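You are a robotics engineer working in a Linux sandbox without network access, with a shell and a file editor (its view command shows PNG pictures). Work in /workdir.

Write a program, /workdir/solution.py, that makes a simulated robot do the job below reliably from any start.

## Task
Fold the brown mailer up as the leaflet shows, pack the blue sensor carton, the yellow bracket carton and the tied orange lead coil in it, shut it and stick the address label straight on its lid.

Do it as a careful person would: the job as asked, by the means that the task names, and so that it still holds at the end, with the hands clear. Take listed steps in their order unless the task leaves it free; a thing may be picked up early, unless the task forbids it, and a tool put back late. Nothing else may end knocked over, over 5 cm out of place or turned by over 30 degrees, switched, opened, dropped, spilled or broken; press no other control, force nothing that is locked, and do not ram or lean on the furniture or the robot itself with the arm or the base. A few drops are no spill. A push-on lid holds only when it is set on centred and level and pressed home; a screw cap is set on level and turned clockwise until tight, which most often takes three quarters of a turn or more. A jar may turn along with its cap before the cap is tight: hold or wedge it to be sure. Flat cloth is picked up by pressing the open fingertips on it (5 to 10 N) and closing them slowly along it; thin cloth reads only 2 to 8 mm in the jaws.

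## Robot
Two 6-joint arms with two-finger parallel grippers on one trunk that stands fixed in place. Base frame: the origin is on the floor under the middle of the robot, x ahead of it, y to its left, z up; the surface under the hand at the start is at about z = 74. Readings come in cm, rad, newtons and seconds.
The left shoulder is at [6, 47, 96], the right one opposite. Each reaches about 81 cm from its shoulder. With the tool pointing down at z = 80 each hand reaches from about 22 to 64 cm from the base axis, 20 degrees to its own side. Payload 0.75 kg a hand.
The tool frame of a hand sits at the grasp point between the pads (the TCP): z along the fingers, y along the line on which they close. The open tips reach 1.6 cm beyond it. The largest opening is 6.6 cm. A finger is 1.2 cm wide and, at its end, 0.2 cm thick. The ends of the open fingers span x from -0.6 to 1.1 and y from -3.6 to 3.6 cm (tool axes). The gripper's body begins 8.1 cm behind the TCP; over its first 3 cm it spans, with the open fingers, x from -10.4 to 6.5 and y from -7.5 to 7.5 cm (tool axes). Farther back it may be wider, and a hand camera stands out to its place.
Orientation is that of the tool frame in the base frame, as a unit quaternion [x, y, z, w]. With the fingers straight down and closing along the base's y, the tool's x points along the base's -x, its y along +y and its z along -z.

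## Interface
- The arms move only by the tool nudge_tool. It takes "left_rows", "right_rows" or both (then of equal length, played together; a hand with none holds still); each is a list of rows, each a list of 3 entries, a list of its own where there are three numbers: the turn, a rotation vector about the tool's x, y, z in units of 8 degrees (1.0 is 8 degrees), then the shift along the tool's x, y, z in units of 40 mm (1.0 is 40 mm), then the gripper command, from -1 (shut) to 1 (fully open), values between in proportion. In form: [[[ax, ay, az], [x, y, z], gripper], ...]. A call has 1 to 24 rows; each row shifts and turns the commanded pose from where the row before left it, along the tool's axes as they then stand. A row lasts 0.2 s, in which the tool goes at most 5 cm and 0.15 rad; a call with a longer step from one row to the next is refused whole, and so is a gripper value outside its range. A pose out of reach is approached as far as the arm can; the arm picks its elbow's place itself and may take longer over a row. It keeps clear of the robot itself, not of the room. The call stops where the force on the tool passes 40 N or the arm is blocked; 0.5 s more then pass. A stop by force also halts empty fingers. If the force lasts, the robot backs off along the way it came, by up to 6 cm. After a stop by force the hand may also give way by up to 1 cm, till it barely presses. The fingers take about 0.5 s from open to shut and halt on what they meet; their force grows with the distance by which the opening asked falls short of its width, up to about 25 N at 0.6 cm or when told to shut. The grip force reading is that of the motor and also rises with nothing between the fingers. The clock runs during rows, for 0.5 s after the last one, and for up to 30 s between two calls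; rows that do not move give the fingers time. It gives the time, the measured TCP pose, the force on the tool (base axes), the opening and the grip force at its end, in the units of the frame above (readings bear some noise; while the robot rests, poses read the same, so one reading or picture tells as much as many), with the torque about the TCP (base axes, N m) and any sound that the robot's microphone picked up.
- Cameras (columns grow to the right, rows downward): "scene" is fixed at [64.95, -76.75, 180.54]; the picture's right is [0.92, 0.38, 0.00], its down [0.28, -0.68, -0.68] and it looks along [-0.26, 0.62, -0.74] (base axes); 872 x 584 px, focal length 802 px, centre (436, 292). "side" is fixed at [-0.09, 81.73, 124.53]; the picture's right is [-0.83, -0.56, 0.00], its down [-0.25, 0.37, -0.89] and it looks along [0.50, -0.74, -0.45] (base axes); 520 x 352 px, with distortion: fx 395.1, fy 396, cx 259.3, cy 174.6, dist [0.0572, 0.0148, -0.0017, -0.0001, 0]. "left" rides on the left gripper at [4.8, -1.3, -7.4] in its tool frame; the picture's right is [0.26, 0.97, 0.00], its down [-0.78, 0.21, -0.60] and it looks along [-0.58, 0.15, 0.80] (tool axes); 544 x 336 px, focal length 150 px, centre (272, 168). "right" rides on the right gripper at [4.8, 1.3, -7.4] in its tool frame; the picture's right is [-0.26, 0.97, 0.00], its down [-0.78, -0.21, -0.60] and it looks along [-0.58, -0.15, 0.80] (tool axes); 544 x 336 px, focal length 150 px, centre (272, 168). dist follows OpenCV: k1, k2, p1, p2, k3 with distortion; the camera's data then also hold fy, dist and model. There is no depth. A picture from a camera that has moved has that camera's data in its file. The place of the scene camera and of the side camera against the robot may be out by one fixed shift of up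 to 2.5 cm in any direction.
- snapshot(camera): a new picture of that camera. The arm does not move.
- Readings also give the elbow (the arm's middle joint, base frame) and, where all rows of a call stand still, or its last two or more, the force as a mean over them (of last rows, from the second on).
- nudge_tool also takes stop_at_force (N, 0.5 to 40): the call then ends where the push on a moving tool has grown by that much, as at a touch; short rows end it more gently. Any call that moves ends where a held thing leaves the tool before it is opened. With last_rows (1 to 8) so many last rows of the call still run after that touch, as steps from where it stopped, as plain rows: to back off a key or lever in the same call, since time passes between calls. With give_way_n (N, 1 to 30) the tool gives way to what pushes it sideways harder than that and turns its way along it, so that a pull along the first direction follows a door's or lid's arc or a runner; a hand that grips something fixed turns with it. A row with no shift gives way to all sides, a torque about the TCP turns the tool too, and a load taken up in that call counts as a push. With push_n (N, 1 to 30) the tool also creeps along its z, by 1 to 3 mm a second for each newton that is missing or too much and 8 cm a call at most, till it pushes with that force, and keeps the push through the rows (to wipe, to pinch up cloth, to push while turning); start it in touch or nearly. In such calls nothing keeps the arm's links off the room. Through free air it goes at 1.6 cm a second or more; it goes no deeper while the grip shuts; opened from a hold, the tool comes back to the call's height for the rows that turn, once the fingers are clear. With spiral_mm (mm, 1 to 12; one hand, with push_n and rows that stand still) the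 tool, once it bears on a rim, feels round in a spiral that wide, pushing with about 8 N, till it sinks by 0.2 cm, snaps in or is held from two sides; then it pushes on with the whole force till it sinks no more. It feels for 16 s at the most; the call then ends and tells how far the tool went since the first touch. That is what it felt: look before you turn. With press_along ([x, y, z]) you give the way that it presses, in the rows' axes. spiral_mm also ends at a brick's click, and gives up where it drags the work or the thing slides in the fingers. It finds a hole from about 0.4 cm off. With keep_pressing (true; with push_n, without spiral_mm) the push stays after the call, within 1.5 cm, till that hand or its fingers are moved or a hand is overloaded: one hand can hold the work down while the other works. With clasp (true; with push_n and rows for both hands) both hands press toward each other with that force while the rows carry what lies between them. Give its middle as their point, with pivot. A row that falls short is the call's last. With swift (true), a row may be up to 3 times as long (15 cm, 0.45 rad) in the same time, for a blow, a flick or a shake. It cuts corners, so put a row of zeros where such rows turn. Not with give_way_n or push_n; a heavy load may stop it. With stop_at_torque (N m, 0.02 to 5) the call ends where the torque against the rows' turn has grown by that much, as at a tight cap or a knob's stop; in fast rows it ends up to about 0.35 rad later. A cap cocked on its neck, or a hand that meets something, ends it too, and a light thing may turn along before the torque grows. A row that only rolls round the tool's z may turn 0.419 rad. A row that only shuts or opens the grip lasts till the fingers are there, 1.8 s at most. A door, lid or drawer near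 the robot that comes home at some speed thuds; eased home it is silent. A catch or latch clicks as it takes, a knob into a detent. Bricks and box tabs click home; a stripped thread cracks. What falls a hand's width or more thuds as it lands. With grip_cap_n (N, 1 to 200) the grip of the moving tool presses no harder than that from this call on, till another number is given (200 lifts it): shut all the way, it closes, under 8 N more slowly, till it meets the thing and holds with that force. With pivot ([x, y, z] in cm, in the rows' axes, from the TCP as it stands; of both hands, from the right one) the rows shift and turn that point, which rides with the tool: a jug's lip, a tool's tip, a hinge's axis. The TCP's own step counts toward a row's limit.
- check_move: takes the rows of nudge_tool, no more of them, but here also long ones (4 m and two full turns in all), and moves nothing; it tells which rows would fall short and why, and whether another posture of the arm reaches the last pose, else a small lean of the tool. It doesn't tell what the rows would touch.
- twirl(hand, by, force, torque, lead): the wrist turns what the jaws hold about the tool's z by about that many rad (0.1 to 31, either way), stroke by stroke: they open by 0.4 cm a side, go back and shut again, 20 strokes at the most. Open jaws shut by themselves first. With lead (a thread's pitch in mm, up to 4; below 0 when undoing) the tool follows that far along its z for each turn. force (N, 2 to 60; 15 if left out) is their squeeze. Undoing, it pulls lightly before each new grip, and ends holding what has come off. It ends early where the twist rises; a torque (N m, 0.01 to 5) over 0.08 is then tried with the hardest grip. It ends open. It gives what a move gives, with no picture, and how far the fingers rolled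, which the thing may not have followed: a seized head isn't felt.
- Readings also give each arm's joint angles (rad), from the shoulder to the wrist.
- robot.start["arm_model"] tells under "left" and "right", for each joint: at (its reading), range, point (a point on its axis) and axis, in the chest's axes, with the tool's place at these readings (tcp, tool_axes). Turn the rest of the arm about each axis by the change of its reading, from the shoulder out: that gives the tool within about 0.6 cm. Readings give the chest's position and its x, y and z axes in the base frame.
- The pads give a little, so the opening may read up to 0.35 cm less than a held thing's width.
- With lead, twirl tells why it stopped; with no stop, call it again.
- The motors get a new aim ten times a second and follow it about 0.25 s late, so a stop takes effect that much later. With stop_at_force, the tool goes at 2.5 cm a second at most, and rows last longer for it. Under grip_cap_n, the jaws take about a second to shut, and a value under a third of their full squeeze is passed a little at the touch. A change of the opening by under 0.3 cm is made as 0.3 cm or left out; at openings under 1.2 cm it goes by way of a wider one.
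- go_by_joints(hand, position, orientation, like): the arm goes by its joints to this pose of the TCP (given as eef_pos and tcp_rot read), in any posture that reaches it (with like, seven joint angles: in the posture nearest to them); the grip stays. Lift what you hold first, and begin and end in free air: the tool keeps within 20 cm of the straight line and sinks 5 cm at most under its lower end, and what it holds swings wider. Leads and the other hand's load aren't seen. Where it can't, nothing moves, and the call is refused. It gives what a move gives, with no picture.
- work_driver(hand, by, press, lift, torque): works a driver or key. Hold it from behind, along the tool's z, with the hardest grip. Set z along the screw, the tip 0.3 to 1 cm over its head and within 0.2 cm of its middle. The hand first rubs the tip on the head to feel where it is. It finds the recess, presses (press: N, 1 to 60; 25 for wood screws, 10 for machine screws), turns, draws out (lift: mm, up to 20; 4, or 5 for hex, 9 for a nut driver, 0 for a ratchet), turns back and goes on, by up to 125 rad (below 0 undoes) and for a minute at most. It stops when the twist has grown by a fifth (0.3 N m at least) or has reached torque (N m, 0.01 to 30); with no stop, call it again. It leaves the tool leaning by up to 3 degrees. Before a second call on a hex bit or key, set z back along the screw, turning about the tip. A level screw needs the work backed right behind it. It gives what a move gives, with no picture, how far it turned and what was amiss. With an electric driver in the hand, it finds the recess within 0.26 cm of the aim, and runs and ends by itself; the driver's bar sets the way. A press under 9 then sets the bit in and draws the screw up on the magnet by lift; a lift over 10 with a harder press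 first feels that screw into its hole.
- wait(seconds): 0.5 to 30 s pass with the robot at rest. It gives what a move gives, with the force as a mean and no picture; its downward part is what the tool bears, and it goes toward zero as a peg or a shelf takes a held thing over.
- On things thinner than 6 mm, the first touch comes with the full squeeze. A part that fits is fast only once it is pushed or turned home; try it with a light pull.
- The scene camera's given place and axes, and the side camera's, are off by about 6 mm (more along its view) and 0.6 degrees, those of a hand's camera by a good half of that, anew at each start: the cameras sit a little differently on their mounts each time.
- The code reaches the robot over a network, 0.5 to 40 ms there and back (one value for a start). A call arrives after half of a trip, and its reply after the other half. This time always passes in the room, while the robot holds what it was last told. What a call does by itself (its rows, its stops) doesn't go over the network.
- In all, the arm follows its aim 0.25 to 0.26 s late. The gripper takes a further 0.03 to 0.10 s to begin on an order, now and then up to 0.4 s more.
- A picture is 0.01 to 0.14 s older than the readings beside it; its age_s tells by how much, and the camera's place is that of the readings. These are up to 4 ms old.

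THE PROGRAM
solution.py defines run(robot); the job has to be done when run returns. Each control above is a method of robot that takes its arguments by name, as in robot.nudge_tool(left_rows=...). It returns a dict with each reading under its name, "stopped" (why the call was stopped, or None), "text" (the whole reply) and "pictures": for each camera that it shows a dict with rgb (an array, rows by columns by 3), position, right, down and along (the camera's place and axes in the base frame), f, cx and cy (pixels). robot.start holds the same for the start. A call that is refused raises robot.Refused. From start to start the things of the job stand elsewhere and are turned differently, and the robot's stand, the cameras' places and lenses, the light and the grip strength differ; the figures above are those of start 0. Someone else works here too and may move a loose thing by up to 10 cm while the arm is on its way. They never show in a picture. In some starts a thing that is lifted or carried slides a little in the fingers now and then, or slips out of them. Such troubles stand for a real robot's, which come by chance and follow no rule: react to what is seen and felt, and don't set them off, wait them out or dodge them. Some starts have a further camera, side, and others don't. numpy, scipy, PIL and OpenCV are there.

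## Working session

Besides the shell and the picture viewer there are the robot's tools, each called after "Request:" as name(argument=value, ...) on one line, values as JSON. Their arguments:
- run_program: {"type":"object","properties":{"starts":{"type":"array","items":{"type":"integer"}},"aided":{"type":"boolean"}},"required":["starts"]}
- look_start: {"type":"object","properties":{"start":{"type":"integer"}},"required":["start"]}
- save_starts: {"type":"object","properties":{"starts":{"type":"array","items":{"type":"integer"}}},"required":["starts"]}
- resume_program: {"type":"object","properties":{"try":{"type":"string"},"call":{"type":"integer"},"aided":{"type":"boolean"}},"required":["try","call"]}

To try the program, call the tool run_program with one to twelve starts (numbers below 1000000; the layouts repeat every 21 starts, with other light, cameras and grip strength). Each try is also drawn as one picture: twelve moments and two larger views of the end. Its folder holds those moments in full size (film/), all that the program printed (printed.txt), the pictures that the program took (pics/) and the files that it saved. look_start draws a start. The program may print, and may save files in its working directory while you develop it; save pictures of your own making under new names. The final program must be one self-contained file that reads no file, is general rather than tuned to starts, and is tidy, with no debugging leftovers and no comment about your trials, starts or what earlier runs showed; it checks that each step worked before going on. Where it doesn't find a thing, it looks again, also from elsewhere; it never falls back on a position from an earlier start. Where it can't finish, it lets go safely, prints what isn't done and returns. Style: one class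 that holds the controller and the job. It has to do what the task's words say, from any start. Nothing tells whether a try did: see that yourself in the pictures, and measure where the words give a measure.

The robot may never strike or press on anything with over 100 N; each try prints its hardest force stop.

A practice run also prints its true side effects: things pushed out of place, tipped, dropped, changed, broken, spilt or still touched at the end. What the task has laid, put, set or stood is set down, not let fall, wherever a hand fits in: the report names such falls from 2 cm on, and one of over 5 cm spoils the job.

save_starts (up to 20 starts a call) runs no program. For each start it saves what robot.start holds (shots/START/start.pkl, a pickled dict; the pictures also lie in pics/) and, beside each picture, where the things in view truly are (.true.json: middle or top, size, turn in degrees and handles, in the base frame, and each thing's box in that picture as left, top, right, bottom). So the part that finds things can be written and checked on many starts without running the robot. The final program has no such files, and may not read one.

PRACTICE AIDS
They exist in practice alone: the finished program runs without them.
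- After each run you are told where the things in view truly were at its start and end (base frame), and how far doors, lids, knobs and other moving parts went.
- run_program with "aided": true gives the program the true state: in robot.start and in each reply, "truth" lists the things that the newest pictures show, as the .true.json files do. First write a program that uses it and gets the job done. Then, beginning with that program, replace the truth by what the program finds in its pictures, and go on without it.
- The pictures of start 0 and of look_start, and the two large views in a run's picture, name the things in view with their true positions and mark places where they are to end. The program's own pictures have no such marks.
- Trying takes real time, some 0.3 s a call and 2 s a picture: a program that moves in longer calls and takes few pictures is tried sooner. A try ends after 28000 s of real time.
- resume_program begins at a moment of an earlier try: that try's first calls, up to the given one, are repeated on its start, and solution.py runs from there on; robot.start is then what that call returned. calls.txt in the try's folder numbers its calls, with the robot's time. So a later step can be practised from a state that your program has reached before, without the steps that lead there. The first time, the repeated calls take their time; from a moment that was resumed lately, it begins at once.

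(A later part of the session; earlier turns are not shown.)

```bash
cd /workdir/src; cat p2.py p5.py
```

```text
    # ------------------------------------------------------------------ seeing the mailer

    @staticmethod
    def stated_camera(picture):
        a, _, b = np.linalg.svd(np.array([picture['right'], picture['down'], picture['along']], float).T)
        return np.array(picture['position'], float), a @ b

    def snap(self, hand):
        """A hand camera's picture, with its joint readings and its warmth (red over blue) against the bench's."""
        view = dict(self.robot.snapshot(camera=NAME[hand])['pictures'][NAME[hand]])
        return self.prepare(hand, view)

    def prepare(self, hand, view):
        place, axes = self.stated_camera(view)
        frame = axes @ self.mount[hand][1].T
        view['hand'], view['q'] = hand, inverse(hand, place - frame @ self.mount[hand][0], frame)
        red, green, blue = np.log(cv2.GaussianBlur(view['rgb'].astype('f4'), (0, 0), .8) + 12).transpose(2, 0, 1)
        warm, view['green'], view['light'] = red - blue, green - (red + blue) / 2, green
        if hand not in self.cast:
            bench = (warm < -.03) & (warm > -.45) & (green > 4.5)
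            self.cast[hand] = np.median(warm[bench]) + .2, np.median(green[bench])
        view['warm'], view['light'] = warm - self.cast[hand][0], green - self.cast[hand][1]
        return view

    def camera(self, view, state):
        """The calibrated place and axes of a view's camera, and the twist that each of its states gives it."""
        hand = view['hand']
        error, wobble = state[HAND_STATE[hand]], state[WOBBLE]
        point, frame, axes, points = forward(hand, view['q'] + error[:6])
        place = point + error[6:9] + frame @ (self.mount[hand][0] + error[9:12]) + wobble[:3]
        sight = spin(wobble[3:]) @ frame @ spin(error[12:]) @ self.mount[hand][1]
        none, base = np.zeros((3, 3)), np.eye(3)
        twists = np.block([[axes, np.cross(points + error[6:9], axes)], [none, base], [none, frame.T],
                           [frame.T, np.cross(place, frame.T)], [none, base], [base, np.cross(place, base)]])
        return place, sight, twists

    def project(self, view, points, state=None):
        """Pixels and depths of points given in the base frame."""
        place, sight, _ = self.camera(view, self.state if state is None else state)
        seen = (points - place) @ sight
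        return seen[..., :2] / np.maximum(seen[..., 2:], .5) * view['f'] + [view['cx'] - .5, view['cy'] - .5], seen[..., 2]

    def on_plane(self, view, pixels, origin=BENCH_Z * UP, normal=UP):
        """Where the rays of pixels meet a plane (base frame)."""
        place, sight, _ = self.camera(view, self.state)
        flat = (np.asarray(pixels, float) - [view['cx'] - .5, view['cy'] - .5]) / view['f']
        rays = np.concatenate([flat, np.ones_like(flat[..., :1])], -1) @ sight.T
        return place + rays * ((origin - place) @ normal / np.minimum(rays @ normal, -1e-3))[..., None]

    def panels(self, state):
        """For each panel the turn and shift that take its flat outline to the base frame."""
        origin, axes = self.mailer_frame(state)
        placed = {'floor': (axes, origin + UP * CARD / 2)}
        for name, index in CREASE.items():
            parent, crease, axis, _ = PANELS[name]
            frame, shift = placed[parent]
            own = frame @ spin(axis, state[index])
            placed[name] = own, shift + (frame - own)[:, :2] @ crease
        return placed

    def angle(self, name):
        return np.degrees(self.state[CREASE[name]])

    def on_panel(self, name, u, v, off=0.):
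        """A point of a panel, given in the flat blank, as it stands now (mailer's frame)."""
        frame, shift = self.panels(self.state)[name]
        return self.local(frame @ [u, v, off] + shift)

    def expect(self, angles=(), spread=15., shift=0., yaw=0.):
        """Tell the estimator which creases have been worked, and how far the mailer may have slid."""
        for name, angle in dict(angles).items():
            self.state[CREASE[name]] = np.radians(angle)
            self.cover[CREASE[name]] = self.cover[:, CREASE[name]] = 0
            self.cover[CREASE[name], CREASE[name]] = np.radians(spread) ** 2
        self.cover[PLACE, PLACE] += np.square([shift, shift, np.radians(yaw)])

    def silhouette(self, view, state, scale=1):
        place, sight, _ = self.camera(view, state)
        mask = np.zeros(np.array(view['warm'].shape) // scale, 'u1')
        for name, (frame, shift) in self.panels(state).items():
            seen = (np.array(PANELS[name][3]) @ frame[:, :2].T + shift - place) @ sight
            if seen[:, 2].max() > 2:
                pixels = seen[:, :2] / np.maximum(seen[:, 2:], 1) * view['f'] + [view['cx'], view['cy']]
                cv2.fillPoly(mask, [np.round((pixels / scale - .5) * 8).astype('i4')], 1, shift=3)
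        return mask

    def card_votes(self, view):
        """Per pixel: +1 for card, -1 for what cannot hide card, 0 for the robot, the room's floor, goods and label."""
        warm, light = view['warm'], view['light']
        card = (warm > .17) & (warm < .95) & (np.abs(view['green'] - .05) < .13)
        other = ((warm < -.1) & (light > -.8)) | (light > .2)
        rows, columns = np.indices(warm.shape)
        bench = self.on_plane(view, np.dstack([columns, rows]))[..., 0] > self.bench_edge + 1
        count, patches, sizes, _ = cv2.connectedComponentsWithStats(other.astype('u1'))
        inside = self.silhouette(view, self.state) > 0
        enclosed = np.bincount(patches[inside], minlength=count) == sizes[:, 4]
        return np.where(card, 1. * bench, -1. * (other & ~(enclosed[patches] & self.packing))).astype('f4')

    def align(self, view, state):
        """Coarse search: vary the uncertain states until the silhouette covers the most card."""
        votes = cv2.resize(self.card_votes(view), None, fx=.5, fy=.5, interpolation=cv2.INTER_AREA)
        spread = np.sqrt(np.diag(self.cover))
        slack = np.sqrt(np.diag(self.cover)[HAND_STATE[view['hand']][3]])
        spread[PLACE] = np.hypot(spread[PLACE], np.array([70, 70, 1.5]) * slack * (slack > .025))
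        loose = [i for i in PLACE if spread[i] > (.02 if i == PLACE[2] else .3)] + [i for i in CREASE.values() if spread[i] > .08]

        def merit(trial):
            return (votes[self.silhouette(view, trial, 2) > 0].sum()
                    - 2 * np.square((trial - self.state)[loose] / spread[loose]).sum())

        best = merit(state)
        for reach in (1., .5, .25, .25, .12):
            for index in loose:
                for trial in state + np.outer(np.array([-3, -2, -1, 1, 2, 3]) * reach * spread[index], np.arange(len(state)) == index):
                    gain = merit(trial)
                    if gain > best:
                        best, state = gain, trial
        return state

    def rim(self, state):
        """Points along all panels' edges, their outward normals, their panels' normals, and the creases that move them."""
        points, normals, faces, moved = [], [], [], []
        for name, (frame, shift) in self.panels(state).items():
            chain, outline = np.zeros(len(state), bool), np.array(PANELS[name][3], float)
            while name in CREASE:
                chain[CREASE[name]], name = True, PANELS[name][0]
            for a, b in zip(outline, np.roll(outline, -1, 0)):
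                length = np.linalg.norm(b - a)
                if length > 1.2:
                    along = np.arange(.3, length - .29, .4)[:, None] / length
                    points.append((a + (b - a) * along) @ frame[:, :2].T + shift)
                    normals += [frame @ [b[1] - a[1], a[0] - b[0], 0] / length] * len(along)
                    faces += [frame[:, 2]] * len(along)
                    moved += [chain] * len(along)
        return np.vstack(points), np.array(normals), np.array(faces), np.array(moved)

    def edges(self, view, state, reach):
        """Match the model's silhouette to the picture's: the misses (px) and their gradients over the state."""
        place, sight, twists = self.camera(view, state)
        points, normals, faces, moved = self.rim(state)
        to_eye = place - points
        facing = np.sign((to_eye * faces).sum(1)) * np.where((to_eye * normals).sum(1) > 0, 0, 1)
        points = points + faces * facing[:, None] * CARD / 2
        pixels, depth = self.project(view, points, state)
        along = self.project(view, points + .05 * np.cross(faces, normals), state)[0] - pixels
        out = along[:, ::-1] * [1, -1] / (np.linalg.norm(along, axis=1)[:, None] + 1e-9)
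        out *= np.sign((out * (self.project(view, points + .05 * normals, state)[0] - pixels)).sum(1))[:, None]
        mask = self.silhouette(view, state)

        def read(image, offsets, order=1):
            at = pixels[:, None] + out[:, None] * offsets[..., None]
            return map_coordinates(image, [at[..., 1], at[..., 0]], order=order, cval=np.nan if order else 1)

        offsets = np.arange(-reach - 1, reach + 1.01, .25)
        profile = read(view['warm'], offsets)
        drop = np.nan_to_num(profile[:, :-8] - profile[:, 8:])
        miss = offsets[4:-4][drop.argmax(1)]
        beyond = miss[:, None] + 2.5
        warm, light = read(view['warm'], beyond)[:, 0], read(view['light'], beyond)[:, 0]
        wanted = (depth > 3) & ~read(mask, np.array([2.5, 4.5]), 0).any(1)
        found = (wanted & (drop.max(1) > .12) & (read(view['warm'], beyond - 5)[:, 0] > .12)
                 & (((warm < -.06) & (light > -.9)) | ((light > .1) & (warm < .2))))
        seen = (points - place) @ sight
        pull = np.c_[out, -(out * seen[:, :2]).sum(1) / np.maximum(depth, 1)] @ sight.T * (view['f'] / np.maximum(depth, 1))[:, None]
        wrench = np.c_[np.cross(points, pull), pull]
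        gradient = np.zeros((len(points), len(state)))
        gradient[:, np.r_[HAND_STATE[view['hand']], WOBBLE]] = -wrench @ twists.T
        gradient[:, PLACE] = np.c_[pull[:, :2], np.cross(points - self.mailer_frame(state)[0], pull)[:, 2]]
        placed = self.panels(state)
        for name, index in CREASE.items():
            frame, shift = placed[name]
            axis, point = frame @ PANELS[name][2], frame[:, :2] @ PANELS[name][1] + shift
            gradient[:, index] = wrench @ np.r_[axis, np.cross(point, axis)] * moved[:, index]
        self.dbg = pixels[wanted], (pixels + out * miss[:, None])[found]  #D
        return miss[found], gradient[found]

    def absorb(self, view):
        """Update the estimate from one view (an iterated Kalman step). False, and no change, if it does not fit."""
        self.state[WOBBLE], self.cover[WOBBLE], self.cover[:, WOBBLE] = 0, 0, 0
        self.cover[WOBBLE, WOBBLE] = np.square(WOBBLE_SPREAD)
        prior, state = np.linalg.inv(self.cover), self.align(view, self.state.copy())
        for reach in (12, 8, 6, 4, 3, 2, 2):
            miss, gradient = self.edges(view, state, reach)
            if len(miss) < 25:
                self.seen(view, state, miss, False)  #D
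                return False
            change = np.zeros(len(state))
            for _ in range(5):
                weight = 1 / (1 + np.square((miss - gradient @ change) / max(.6, reach / 4)))
                information = prior + gradient.T * weight @ gradient
                change = np.linalg.solve(information, gradient.T * weight @ miss + prior @ (self.state - state))
            state = state + change
        votes = self.card_votes(view)[self.silhouette(view, state) > 0]
        fits = np.median(np.abs(miss)) < .9 and (votes < 0).sum() < .08 * (votes > 0).sum()
        self.seen(view, state, miss, fits)  #D
        if fits:
            self.state, self.cover = state, np.linalg.inv(information)
        return fits

    def sight_fingertips(self, view):
        """Pin the camera's mount by the corners of the open fingers, where they stand out clearly."""
        hand = view['hand']
        place, sight, twists = self.camera(view, self.state)
        error = self.state[HAND_STATE[hand]]
        point, frame = forward(hand, view['q'] + error[:6])[:2]
        shifts = np.mgrid[-13:13.1:.5, -13:13.1:.5].reshape(2, -1).T
        for side, borders in FINGER_BORDERS.items():
            corner = point + error[6:9] + frame @ (FINGER_CORNER * [1, -hand * side, 1])
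            contrast = []
            for along, out in np.array(borders) * [-hand, 1]:
                line = (self.project(view, corner)[0] + shifts)[:, None] + np.linspace(.1, 1, 10)[:, None] * along
                bright, dark = (map_coordinates(view['light'], (line + k * out).T[::-1], order=1) for k in (1, -1))
                contrast.append(np.maximum(bright - dark, 0).mean(0))
            best = np.prod(contrast, 0).argmax()
            if min(c[best] for c in contrast) > .3:
                seen = (corner - place) @ sight
                pull = np.c_[np.eye(2), -seen[:2] / seen[2]] @ sight.T * view['f'] / seen[2]
                gradient = np.zeros((2, len(self.state)))
                gradient[:, HAND_STATE[hand][9:]] = -np.c_[np.cross(corner, pull), pull] @ twists[9:15].T
                self.tips.append((hand, side, self.project(view, corner)[0] + shifts[best], corner))  #D
                gain = self.cover @ gradient.T @ np.linalg.inv(gradient @ self.cover @ gradient.T + np.eye(2) * .5)
                self.state, self.cover = self.state + gain @ shifts[best], self.cover - gain @ gradient @ self.cover
                place, sight, twists = self.camera(view, self.state)
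                error = self.state[HAND_STATE[hand]]
                point, frame = forward(hand, view['q'] + error[:6])[:2]

    def sticks_out(self, ear, views):
        """Whether these views show card where an ear would be that is not folded in."""
        votes, merits = [self.card_votes(view) for view in views], []
        for angle in (86, 20, 0, -15, -30, -45):
            state = self.state.copy()
            state[CREASE[ear]] = np.radians(angle)
            merits.append(sum(vote[self.silhouette(view, state) > 0].sum() for view, vote in zip(views, votes)))
        return max(merits) > merits[0] + 150

    def look(self, *hands):
        return sum([self.absorb(self.snap(hand)) for hand in hands])

    @staticmethod
    def gaze(target, distance, frame):
        """A way point from which the hand's camera has the target in the clear part of its picture."""
        return dict(p=np.asarray(target, float) - frame @ [3.5, 0, distance], R=frame, gap=OPEN, F=[0, 0, 0])

    # ------------------------------------------------------------------ survey

    @staticmethod
    def cleaned(mask, size, how=cv2.MORPH_OPEN):
        return cv2.morphologyEx(mask.astype('u1'), how, cv2.getStructuringElement(cv2.MORPH_ELLIPSE, (size, size))) > 0

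    def plan(self, views):
        """Per cell of the bench's plan, how many views show bench, card and white there."""
        counts = np.zeros((3, *PLAN.shape[:2]))
        for view in views:
            pixels, depth = self.project(view, PLAN)
            warm, green, light = (map_coordinates(view[key], [pixels[..., 1], pixels[..., 0]], order=1, cval=np.nan)
                                  for key in ('warm', 'green', 'light'))
            seen = (depth > 5) & (np.linalg.norm(PLAN - self.camera(view, self.state)[0], axis=2) < 70)
            counts += seen & [(np.abs(warm + .27) < .17) & (np.abs(green) < .1) & (light > -.75),
                              (warm > .17) & (warm < .95) & (np.abs(green - .05) < .13), (np.abs(warm - .05) < .1) & (light > .15)]
        return counts

    def measure_bench(self, views):
        """Find the bench's front edge and the foot of the leaflet."""
        bench, card, white = self.plan(views)
        x, y = PLAN[..., 0], PLAN[..., 1]
        top = self.cleaned(bench > card, 7) & (np.abs(y - 10) < 50)
        fronts = x[top.argmax(0), 0][top.any(0)]
        leaflet = self.cleaned(self.cleaned(white > bench, 9, cv2.MORPH_CLOSE), 17) & (np.abs(y - 5) < 25) & (x > 48)
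        if len(fronts):
            self.bench_edge = np.percentile(fronts, 20)
        self.leaflet = np.percentile(x[leaflet], 1) if leaflet.any() else max(self.bench_edge, BASE_FRONT) + 38

    def find_blank(self, views):
        """Search the whole bench for the flat blank."""
        bench, card, _ = self.plan(views)
        votes = ((card * (PLAN[..., 0] > self.bench_edge + 1) * (PLAN[..., 1] > -42) - bench) / np.maximum(card + bench, 1)).astype('f4')
        votes, best = np.pad(votes, 60), (-np.inf,)
        for yaw in np.radians(np.arange(-180, 180, 4)):
            shape = np.zeros((121, 121), 'f4')
            for *_, outline in PANELS.values():
                cv2.fillPoly(shape, [np.round(np.array(outline) @ spin(UP, yaw)[:2, :2].T / CELL + 60).astype('i4')[:, ::-1]], 1)
            scores = cv2.matchTemplate(votes, shape, cv2.TM_CCORR) / shape.sum()
            best = max(best, (scores.max(), *PLAN.reshape(-1, 3)[scores.argmax(), :2], yaw))
        self.log('blank', np.round(best[:3], 2), np.degrees(best[3]).round())  #D
        return best[1:] if best[0] > .4 else None

    def patches(self, view, mask, origin, axes=np.eye(3)):
        """The mask's patches as rectangles on a plane: (middle, (length, width), axes with the length first)."""
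        found = []
        for outline in cv2.findContours(mask.astype('u1'), cv2.RETR_EXTERNAL, cv2.CHAIN_APPROX_NONE)[0]:
            if len(outline) > 12:
                flat = (self.on_plane(view, outline[:, 0], origin, axes[:, 2]) - origin) @ axes[:, :2]
                middle, size, bearing = cv2.minAreaRect(flat.astype('f4'))
                bearing = (bearing + 90 * (size[0] < size[1]) + 90) % 180 - 90
                found.append((origin + axes[:, :2] @ middle, sorted(size)[::-1], axes @ turn(UP, bearing)))
        return found

    def see_goods(self, view, name, lifted=0.):
        """The middle and axes (base frame, length along y) of the patch most like that thing, or None."""
        warm, green, light, (length, width, height) = view['warm'], view['green'], view['light'], GOODS[name][0]
        colour = {'blue': (warm < -.52) & (np.abs(green) < .12), 'yellow': (warm > .35) & (green > .06 + .18 * warm),
                  'orange': (warm > .25) & (green < .1 * warm - .1)}[name.split()[0]] & (light > -1.8)
        level = (BENCH_Z + lifted + height / 2) * UP
        eye, found = self.camera(view, self.state)[0], []
        scale = view['f'] / (eye - level)[2]
        apart = cv2.distanceTransform((~colour).astype('u1'), cv2.DIST_L2, 3) / scale
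        rays, bearings = np.radians(np.arange(0, 360, 10)), np.radians(np.arange(0, 180, 2))
        ways, off = np.c_[np.cos(rays), np.sin(rays)], rays - bearings[:, None]
        shape = (width * np.abs(np.cos(off)) + length * np.abs(np.sin(off))) / 2 if length > width else 0 * off + width / 2
        for mask in (colour, colour | (apart < 3) & (light > .12), colour | (apart < 3) & (light > .28)):
            count, patches = cv2.connectedComponents(cv2.dilate(mask.astype('u1'), np.ones((1 + int(.8 * scale),) * 2)))
            for patch in np.flatnonzero(np.bincount(patches[colour], minlength=count) > 10):
                extent = (self.on_plane(view, np.argwhere(mask & (patches == patch))[:, ::-1], level)[:, :2] @ ways.T).max(0)
                x, y = middle = 2 * extent @ ways / len(ways)
                slant = (middle - eye[:2]) / (eye - level)[2]
                rest = extent + .5 / scale - ways @ middle - np.abs(ways @ slant) * height / 2 - shape
                misfit = rest.std(1) + np.abs(rest.mean(1)) / 2
                if 12 < x < self.leaflet + 14 * (y > 18) and -25 < y < 70 and np.linalg.norm(slant) < 1.4 and misfit.min() < .55:
                    found.append((misfit.min(), level + [x, y, 0], spin(UP, bearings[misfit.argmin()])))
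        self.fits = sorted(round(float(f[0]), 2) for f in found)[:1]  #D
        return min(found, key=lambda entry: entry[0])[1:] if found else None
```

```bash
cd /workdir/src; cat p3.py p4.py
```

```text
    # ------------------------------------------------------------------ basic skills

    def land(self, hand, p, finger=0):
        """Lower a fingertip from just above p until something bears it."""
        for depth in (.4, .8, 1.2, 1.6):
            self.go(hand, np.subtract(p, depth * UP), finger=finger, step=.4, free=False)
            if self.tip(hand, finger)[2] > p[2] - depth + .2:
                break
        self.rep('land', hand, finger=finger)  #D
        self.settle(hand)

    def hold(self, hand, u, v, frame, gap, force=22.):
        """Pin the card to the bench with the fingertips."""
        self.move({hand: [dict(p=[u, v, max(self.tip(hand)[2], 7)], R=frame, gap=gap), dict(p=[u, v, 2.5]),
                          dict(p=[u, v, 1], step=.8)]})
        self.land(hand, [u, v, CARD])
        self.go(hand, F=-force * UP, rows=2)

    def rise(self, *hands, height=9.):
        """Ease off, and draw the tools back along themselves to that height."""
        ways = {}
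        for hand in hands:
            self.settle(hand)
            tip, along = self.tip(hand), self.pose(hand)[1][:, 2]
            ways[hand] = [dict(F=[0, 0, 0], rows=2), dict(p=tip + along * min((height - tip[2]) / min(along[2], -.5), 0))]
        self.move(ways)

    def glide(self, hand, spot, frame, gap):
        """Bring the outer fingertip inward just over the bench until the card's edge at that spot stops it."""
        out, spot = hand * U, np.array([*spot, 0.])
        way = dict(finger=-hand, gap=gap, R=frame)
        self.move({hand: [dict(way, p=spot + 2.4 * out + 4 * UP), dict(way, p=spot + 2.4 * out + .7 * UP, step=1.2)]})
        self.land(hand, spot + 2.4 * out, -hand)
        spot[2], correction = self.tip(hand, -hand)[2], np.zeros(3)
        for ahead, height in ((1.9, .3), (1.3, .17), (.7, .07), (-.5, .02), (-1.1, .02), (-1.7, .02)):
            goal = spot + ahead * out + height * UP
            self.go(hand, goal + correction, finger=-hand, step=.5, free=False)
            correction += (goal - self.tip(hand, -hand)) * [0, 1, .8]
            self.rep('glide', hand, finger=-hand)  #D
            if ahead < 0 and ((self.tip(hand, -hand) - spot) @ out < .3 or np.linalg.norm(self.felt(hand)) > 24):
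                break
        self.settle(hand)
        stopped = self.tip(hand, -hand)
        self.move({hand: [dict(F=-2 * out - 6 * UP, rows=2), dict(F=-8 * out - 3 * UP, rows=2)]}, free=False)
        self.rep('seated', hand, finger=-hand)  #D
        return stopped[2] < spot[2] + .35 and (stopped - self.tip(hand, -hand)) @ out < 1.2

    def poke(self, hand, length, top, force=7.):
        """Raise a flat flap by its free edge: push toward its crease and carry the edge up by friction."""
        out, hold = hand * U, self.force[-hand] * UP
        hinge = self.tip(hand, -hand) - length * out
        for _ in range(4):
            self.settle(hand)
            arm = self.tip(hand, -hand) - hinge
            now, radius = np.arctan2(arm[2], arm @ out), np.hypot(arm[2], arm @ out)
            self.log('   lever %.0f r %.1f' % (np.degrees(now), radius), self.tip(hand, -hand), self.felt(hand).round())  #D
            if now > top - .2 or radius < length - .9:
                break
            ways = [dict(F=-force * out - 2 * UP, rows=2)] if now < .05 else []
            for angle in np.linspace(now, min(now + .5, top), 6)[1:]:
                ray, round_ = np.cos(angle) * out + np.sin(angle) * UP, np.cos(angle) * UP - np.sin(angle) * out
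                ways.append(dict(p=hinge + radius * ray, finger=-hand, F=1.5 * round_ - force * ray))
            self.move({hand: ways, -hand: [dict(F=hold + .6 * force * out, rows=2), dict(rows=len(ways) - 1)]}, free=False)
        self.settle(hand)
        self.move({hand: [dict(F=[0, 0, 0], rows=2), dict(p=hinge + (length + 1.3) * out + 2.5 * UP, finger=-hand, step=1.5)],
                   -hand: [dict(F=hold, rows=2), dict(rows=2)]}, free=False)
        return hinge

    def from_base(self, way):
        """A way point given in the base frame, in the mailer's frame."""
        axes = self.mailer_frame()[1]
        return {key: self.local(value) if key == 'p' else axes.T @ value if key in 'RF' else value for key, value in way.items()}

    def drag(self, x, y):
        """One stroke: slide and turn the blank toward its working place under a fingertip of each hand."""
        origin, axes = self.mailer_frame()
        swing = np.clip(wrap(-np.pi / 2 - self.state[PLACE[2]]), -1.1, 1.1)
        pivot, goal = self.world(4 * V), np.array([x + 4, y, BENCH_Z])
        arms = self.world(DRAG_SPOTS) - pivot
        paths = np.array([pivot + arms] + [goal + arms @ spin(UP, a).T for a in np.linspace(0, swing, 5)])
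        nearest = max(self.bench_edge + 3, 25)
        cost = 5 * np.maximum([nearest, -21] - paths[..., :2].min(0), 0).sum(1) + np.maximum(paths[..., 0].max(0) - 45, 0)
        far = {hand: np.maximum(np.linalg.norm((paths - SHOULDER[hand])[..., :2], axis=2).max(0) - 57, 0) for hand in NAME}
        chosen = {hand: ((-hand * paths[..., 1]).min(0) - cost - 9 * far[hand] - .1 * np.abs(paths[-1, :, 0] - x)).argmax() for hand in NAME}
        frames = {hand: axes.T @ tool(180, 6, hand * 105) for hand in NAME}
        self.move({hand: dict(p=DRAG_SPOTS[chosen[hand]] + 8 * UP, R=frames[hand], gap=0) for hand in NAME})
        for hand in NAME:
            self.hold(hand, *DRAG_SPOTS[chosen[hand]][:2], frames[hand], 0, 7)
        ways = {}
        for hand in NAME:
            path = paths[:, chosen[hand]] + self.tip(hand)[2] * UP
            ways[hand] = [self.from_base(dict(p=a + (b - a) * t, F=-7 * UP + 2.5 * unit(b - a + 1e-6) - hand * V))
                          for a, b, parts in zip(path, path[1:], [1 + int(np.linalg.norm(goal - pivot) / 1.5)] + [1 + int(3 * abs(swing))] * 4)
                          for t in np.arange(1, parts + 1) / parts if np.linalg.norm(b - a) > .1 or b is not path[-1]]
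        self.move(ways, step=4, free=False)
        self.rep('dragged', LEFT, RIGHT)  #D
        self.rise(*NAME)
        self.state[PLACE] = [*(goal - spin(UP, swing) @ axes @ (4 * V))[:2], self.state[PLACE[2]] + swing]
        self.expect(shift=.7 + .08 * np.linalg.norm(goal - pivot) + abs(swing), yaw=2 + 5 * abs(swing))

    def inspect(self, hand, target, lean=40., distance=13.):
        self.move({hand: self.gaze(target, distance, inward(hand, lean))})
        return self.look(hand)

    # ------------------------------------------------------------------ walls and ears

    def pinch_ear(self, end):
        """Stand the left ear of the front (-1) or back (+1) wall up and pinch it. The ear's angle, or None."""
        root = -9.
        if self.angle((WALL[end] + ' ear', LEFT)) < 14:
            if not self.glide(LEFT, (-14, end * 7.9), inward(LEFT, 20), 3.5):
                return None
            root = self.poke(LEFT, 5, .92)[0]
        else:
            self.go(LEFT, [-17, end * 7.9, 3], inward(LEFT, 42), gap=3.5, finger=1)
        lean, pitch = (12, -35) if end > 0 else (2, 45)
        under = [dict(p=[root - out, end * 7.9, z], R=inward(LEFT, tilt, pitch=t * pitch), finger=1)
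                 for out, z, tilt, t in ((6, .55, 42, 0), (4.4, .55, 42, 0), (3.2, 1.1, 42, 0), (2, 2, 25, 0),
                                         (1, 2.6, lean + 4, .2), (.2 + 2.8 * np.tan(np.radians(lean)), 2.8, lean, 1))]
        self.move({LEFT: under + [dict(gap=0, finger=1, rows=4), dict(rows=2)]}, step=1, free=False)
        self.rep('pinch', LEFT)  #D
        self.peek('pinched')  #D
        self.settle(LEFT)
        return 90 - lean if self.opening(LEFT) > .08 else None

    def crank_wall(self, end, ear, x, y):
        """Fold a wall over onto the floor by its pinched ear, so that it springs back upright; halfway, slide to x, y."""
        hinge, root = np.array([0, end * 5.65, CARD / 2]), np.array([-9, 0, CARD / 2])
        tip, frame, holder = self.tip(LEFT), self.pose(LEFT)[1], inward(RIGHT, 15, 90)

        def bent(angle, back=0., **way):
            own, wall = turn(V, np.interp(angle, *EAR_PATH[end]) - ear), turn(U, end * angle)
            point = hinge + wall @ (root + own @ (tip - back * frame[:, 2] - root) - hinge) + .2 * UP
            return dict(way, p=point, R=wall @ own @ frame)

        def over(angle, up=0., out=0., **way):
            return dict(way, p=hinge + turn(U, angle) @ [2, 4.9, -CARD / 2] + up * UP + out * U)

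        def crank(first, last):
            self.move({LEFT: [bent(a) for a in np.linspace(first, last, 1 + abs(last - first) // 5)[1:]] + [dict(rows=2)]}, free=False)

        self.rise(RIGHT, height=5)
        self.hold(RIGHT, 18.5, -1, holder, 0, 9)
        crank(0, 60)
        slide = self.local([x, y, BENCH_Z])
        if np.linalg.norm(slide) > .5:
            self.move({LEFT: dict(p=bent(60)['p'] + slide), RIGHT: dict(p=self.tip(RIGHT) + slide, F=2.5 * unit(slide) - 8 * UP)},
                      step=1.2, free=False)
            self.go(RIGHT, F=-10 * UP)
        self.state[PLACE[:2]] = x, y
        if end < 0:
            crank(60, 165)
            self.last = self.robot.wait(seconds=20)
            self.peek('dwelt')  #D
            crank(165, 100)
        else:
            crank(60, 140)
            self.rise(RIGHT, height=10)
            self.move({RIGHT: [over(138, 8, 15, R=inward(RIGHT, 25)), over(138, 6), over(138, 1, step=1.5)]})
            self.move({RIGHT: [over(a, F=(135 - a) * UP, rows=3) for a in (145, 150, 155, 161)],
                       LEFT: [bent(a, rows=3) for a in (145, 150, 155, 161)]}, free=False)
            self.last = self.robot.wait(seconds=12)
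            self.peek('dwelt')  #D
            self.move({RIGHT: over(135, F=[0, 0, 0], rows=6), LEFT: bent(138, rows=6)}, free=False)
            self.move({RIGHT: [over(138, 7), over(138, 8, 16)]})
            self.hold(RIGHT, 18.5, -1, holder, 0, 10)
            crank(138, 88)
        self.move({LEFT: [dict(gap=2.5, rows=3), bent(94 - 6 * end, 8)]}, free=False)

    def fold_ear(self, hand, end):
        """Push an ear in round its upright crease, far enough that it springs back to nearly square."""
        wall = turn(U, end * self.angle(WALL[end]))

        def beside(radius, angle, height):
            a = np.radians(angle)
            return end * 5.65 * V + wall @ [hand * (9 + radius * np.cos(a)), end * height, radius * np.sin(a)] + CARD / 2 * UP

        frame = inward(hand, 52, -105, 168 if end > 0 else 180)
        self.move({hand: [dict(p=[hand * 16.5, end * 11.5, 7.5], R=frame, gap=0), dict(p=beside(7, -58, 2.6), step=2)]})
        arc = [beside(*way) for way in ((5.8, -70, 2.1), (3.9, -55, 1.9), (3.7, -15, 1.8), (3.7, 15, 2.2), (3.8, 40, 2.7), (3.9, 65, 3.1),
                                        (4, 90, 3), (4.1, 112, 2.6), (4.2, 132, 2.2), (4.3, 146, 1.9))]
        self.move({hand: [dict(p=p, rows=4 if 0 < i < 6 else 2) for i, p in enumerate(arc)]}, free=False)
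        self.last = self.robot.wait(seconds=4)
        self.peek('ear')  #D
        self.move({hand: [dict(p=beside(4, 115, 1.8)), dict(p=beside(4, 60, 1.8)), dict(p=[hand * 17, end * 3, 5])]}, step=2, free=False)

    def pinch_front(self, hand):
        """Take the front wall from above, to hold the mailer by it. True if there is card in the jaws."""
        v = self.on_panel('front', 0, -9)[1]
        self.move({hand: [dict(p=[hand * 8, v, 10], R=inward(hand, 15, 180), gap=4, F=[0, 0, 0]), dict(p=[hand * 6, v, 7]),
                          dict(p=[hand * 5, v, 3.2], step=1)]})
        self.move({hand: [dict(gap=0, rows=3), dict(rows=2)]}, free=False)
        self.settle(hand)
        self.go(hand, F=-16 * UP, rows=2, free=False)
        self.rep('front pinch', hand)  #D
        return .08 < self.opening(hand) < .5

    def slide(self, hand, x, y):
        """Slide the mailer by its pinched front wall to that place, square to the robot."""
        self.settle(hand)
        tip = self.tip(hand)
        self.go(hand, F=[0, 0, 0], rows=2, free=False)
        self.state[PLACE] = x, y, -np.pi / 2
        self.move({hand: [dict(p=tip + .2 * UP, R=inward(hand, 15, 180, pitch=2), step=1), dict(p=tip, F=-16 * UP, rows=2)]}, free=False)

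    def let_go(self, hand, gap=3.5, height=12.):
        self.settle(hand)
        self.move({hand: [dict(F=[0, 0, 0], rows=2), dict(gap=gap, rows=3)]}, free=False)
        self.rise(hand, height=height)

    @staticmethod
    def roll_ways(hand, path, **more):
        return [dict(p=[hand * u, np.interp(pitch, (24, 30), (-.6, .7)), z], R=inward(hand, lean, pitch=pitch), gap=gap, finger=hand, **more)
                for u, z, lean, gap, pitch in path]

    def get_under(self, hand, pivot):
        """Tip the mailer about its far edge by the pinched front wall, and put a fingertip under the raised flap."""
        self.settle(-hand)
        entry, tip, frame = self.roll_ways(hand, ROLL_ENTRY), self.tip(-hand), self.pose(-hand)[1]
        edge, most = -hand * pivot * U, 290 / (pivot + 21)

        def tipped(part):
            roll = turn(V, -hand * most * part)
            return dict(p=edge + roll @ (tip - edge) + .3 * part * UP, R=roll @ frame, F=[0, 0, 0])

        self.move({hand: entry[:2]}, step=2)
        self.move({-hand: [tipped(part) for part in (0, .3, .6, .85, 1)]}, free=False)
        self.move({hand: entry[2:4]}, step=1)
        self.peek('under')  #D
        self.move({-hand: [tipped(part) for part in (.7, .4, .15, 0)] + [dict(F=-16 * UP - 2 * V, rows=2)],
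                   hand: [dict(entry[4], rows=4), dict(rows=2)]}, free=False)

    def squeeze_wall(self, hand):
        """Close the jaws on the foot of the rolled wall, rising so that its tabs ride over the floor. Its thickness."""
        for attempt in range(3):
            ways = self.roll_ways(hand, [(u, z + .3 * attempt * i, *rest) for i, (u, z, *rest) in enumerate(ROLL_SQUEEZE)], rows=2)
            self.move({hand: ways}, free=False)
            self.rep('squeezed', hand)  #D
            self.peek()  #D
            if self.opening(hand) < 1.2:
                break
            self.move({hand: [dict(gap=3.7, finger=-hand, rows=2), *self.roll_ways(hand, ROLL_OVER[-1:])]}, step=1, free=False)
        return self.opening(hand)

    def draw_wall(self, hand, push):
        """Push the squeezed inner wall outward, against the other hand's hold, and draw it down by friction."""
        self.settle(hand)
        inner, hold = self.tip(hand, hand), self.force[-hand]
        self.move({hand: [dict(p=inner, finger=hand, gap=1.5, F=push * hand * U, rows=3), dict(rows=1),
                          dict(p=[*inner[:2], .9], finger=hand, F=push * (hand * U - .7 * UP), rows=5), dict(rows=2)],
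                   -hand: [dict(F=hold - .6 * push * hand * U, rows=3), dict(rows=8)]}, free=False)
        self.rep('drawn', hand)  #D
        self.peek()  #D
        self.settle(hand)
        self.move({hand: dict(F=2 * hand * U, rows=3), -hand: dict(F=hold, rows=3)}, free=False)

    def press_ridge(self, hand, u):
        """Press on the top of a rolled wall that stands at u."""
        self.move({hand: [dict(p=[u, .7, 2.5], gap=2.2, F=[0, 0, 0], rows=2), dict(p=[u, .7, 7.6], step=1.3), dict(gap=0, rows=3),
                          dict(p=[u, .7, 6], step=.6), dict(F=-18 * UP, rows=3), dict(rows=3)]}, free=False)
        self.rep('ridge', hand)  #D
        self.peek()  #D

    def roll_wall(self, hand, path):
        """Roll a side flap over the ears, and work it down until its tabs click into their slots. Its thickness."""
        self.move({hand: self.roll_ways(hand, path)}, step=1, free=False)
        self.peek('rolled')  #D
        thickness, u = self.squeeze_wall(hand), self.tip(hand)[0]
        if .6 < thickness < 1.2 and not self.clicks:
            self.draw_wall(hand, 11)
            if not self.clicks:
                self.move({hand: [dict(p=[u, .7, 2.2], F=[0, 0, 0], rows=3), dict(gap=0, rows=3), dict(rows=1)]}, free=False)
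                self.draw_wall(hand, 13)
            if not self.clicks:
                self.press_ridge(hand, u - .15 * hand)
        self.let_go(hand, gap=4.5)
        return thickness

    # ------------------------------------------------------------------ lid

    def lid_angle(self):
        """How far the lid has come from upright."""
        return self.angle('back') + self.angle('lid') - 90

    def enter_wings(self):
        """Pinch both wings, crank them square, and lower the lid by them until they are inside the side walls."""
        start, spread = self.lid_angle(), {hand: self.angle(('wing', hand)) for hand in NAME}

        def bent(hand, wing, lid=start, radius=3., up=0., **way):
            frame, tilt, swing = inward(hand, 20, 0), turn(U, lid), turn(UP, -hand * wing)
            grip = [hand * 8.2, 0, 6.8 - 1.1 * hand] + swing @ (radius * hand * U - up * frame[:, 2])
            return dict(way, p=LID_HINGE + tilt @ grip, R=tilt @ swing @ frame)

        self.move({hand: [bent(hand, wing, radius=7, up=8, gap=4.5), bent(hand, wing, up=5), bent(hand, wing, step=1)]
                   for hand, wing in spread.items()})
        self.move({hand: [dict(gap=0, rows=3), dict(rows=2)] for hand in NAME}, free=False)
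        self.rep('wings', *NAME)  #D
        held = min(map(self.opening, NAME)) > .08
        if held:
            self.move({hand: [bent(hand, angle) for angle in np.linspace(wing, 93, 16)[1:]] for hand, wing in spread.items()}, free=False)
            self.peek('square')  #D
            self.move({hand: [bent(hand, 93, lid, F=turn(U, lid) @ (-3 * UP), rows=2) for lid in np.linspace(start, 52, 10)]
                       for hand in NAME}, free=False)
            self.rep('lowered', *NAME)  #D
        for hand in (RIGHT, LEFT):
            clear = bent(hand, *((93, 52) if held else (spread[hand], start)), 3, 3.2 + hand)
            self.move({hand: [dict(F=[0, 0, 0]), dict(gap=2, rows=3), clear, dict(p=clear['p'] + 6 * hand * U + UP),
                              dict(p=[hand * 18, -3, 13], R=inward(hand, 0, pitch=10))]}, step=2, free=False)
            if hand == RIGHT and held:
                self.expect({('wing', side): 90 for side in NAME}, 1, shift=.7, yaw=2)
                self.expect({'lid': 50, 'tuck': 36}, 4)
                self.pin_lid(hand)
        return held

    def pin_lid(self, hand):
        """Hold the mailer with one fingertip on its side wall, against the wing, and the half-shut lid with the other."""
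        self.inspect(hand, [hand * 6, -1, 7], 55, 11)
        self.ck('lowered')  #D
        way = dict(finger=-hand, R=inward(hand, 62), gap=OPEN)
        self.move({hand: [dict(way, p=[hand * 12, 1, 8]), dict(way, p=[hand * 7.5, 1, 7.6], step=.8), dict(rows=2)]}, free=False)
        self.land(hand, [hand * 7.5, 1, 6.3], -hand)
        if self.tip(hand, -hand)[2] > 5.4:
            self.move({hand: [dict(F=-16 * UP, rows=3), dict(gap=5.2, finger=-hand, rows=3)]}, free=False)
        self.rep('pinned', hand, finger=-hand)  #D
        self.peek()  #D

    def on_lid(self, lid, tuck, radius, along):
        """A point on the tuck, that far from its crease, at these angles of lid (from upright) and tuck."""
        return LID_HINGE + turn(U, lid) @ (LID_LENGTH * UP + radius * turn(U, tuck) @ UP) + along * U

    def crease_tuck(self, hand):
        """Pinch the tuck from above and crank it over, bearing down through the lid so that the mailer stays put."""
        lid = self.lid_angle()

        def bent(angle, radius=3., **way):
            return dict(way, p=self.on_lid(lid, angle, radius, hand), R=turn(U, lid + angle) @ inward(hand, 20, 0))

        self.move({hand: [bent(0, 9, gap=4.5), bent(0, 6), bent(0, step=1)]})
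        self.move({hand: [dict(gap=0, rows=3), dict(rows=2)]}, free=False)
        held = self.opening(hand) > .08
        self.rep('tuck', hand)  #D
        if held:
            self.move({hand: [bent(0, F=-6 * UP, rows=2)] + [bent(a) for a in range(6, 85, 6)]}, free=False)
            self.last = self.robot.wait(seconds=4)
            self.rep('cranked', hand)  #D
            self.peek()  #D
            self.move({hand: [bent(a) for a in range(78, 45, -6)] + [dict(F=[0, 0, 0])]}, free=False)
        self.move({hand: [dict(gap=3, rows=3), bent(48 * held, 8.5)]}, free=False)
        return held

    def close_lid(self, hand):
        """Squeeze lid and tuck into a wedge between the fingers, and swing it into the mailer."""
        start = self.lid_angle()

        def wedge(lid, tuck, gap, radius=3.6, **way):
            frame = turn(U, lid - np.interp(tuck, (30, 120), (45, 29))) @ inward(hand, 0, 0)
            return dict(way, p=self.on_lid(lid, tuck, radius, hand), finger=hand, gap=gap, R=frame)

        self.move({hand: [dict(wedge(start, 30, OPEN), p=self.on_lid(start, 0, 5, hand) + 4 * UP), wedge(start, 15, OPEN)]}, step=2)
        self.move({hand: [wedge(start, tuck, gap) for tuck, gap in zip(range(30, 121, 15), (OPEN, OPEN, OPEN, 6.3, 5.6, 4.8, 3.9))]},
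                  step=.5, free=False)
        self.move({hand: [wedge(lid, 120, 3.9, rows=3) for lid in np.linspace(start, 72, 5)[1:]]}, free=False)
        self.rep('wedge', hand, finger=hand)  #D
        self.peek()  #D
        self.ck('entered')  #D
        self.rise(-hand, height=10)
        self.hand_over_tuck(hand)

    def hand_over_tuck(self, hand):
        """Let the tuck spring against the front wall, while the finger on the lid stays there and pushes it down."""
        self.settle(hand)
        arm = self.tip(hand, -hand) - LID_HINGE
        ways = [dict(p=LID_HINGE + turn(U, more) @ arm, finger=-hand, gap=gap, R=inward(hand, lean, 0, pitch=pitch), F=-2 * UP, rows=3)
                for more, pitch, gap, lean in ((2, 30, 3.9, 0), (4, 14, 4.2, 6), (8, 8, 5.7, 12), (19, 8, 6, 12))]
        self.move({hand: ways + [dict(F=-6 * UP, rows=2), dict(rows=2)]}, free=False)
        self.rep('down', hand, finger=-hand)  #D
        self.peek('down')  #D
        self.rise(hand, height=13)

    def press_lid(self, hand):
        """Press the front of the lid down with closed fingertips. True if it went home."""
        self.move({hand: [dict(p=[0, -2.8, 13], R=inward(hand, 30, 0), gap=0), dict(p=[0, -2.9, 10])]})
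        self.move({hand: [dict(p=[0, -3.4, 6.2], step=.5), dict(F=-9 * UP, rows=3), dict(rows=3)]}, free=False)
        self.rep('pressed', hand)  #D
        home = self.tip(hand)[2] < 6.8
        self.rise(hand, height=11)
        return home
```

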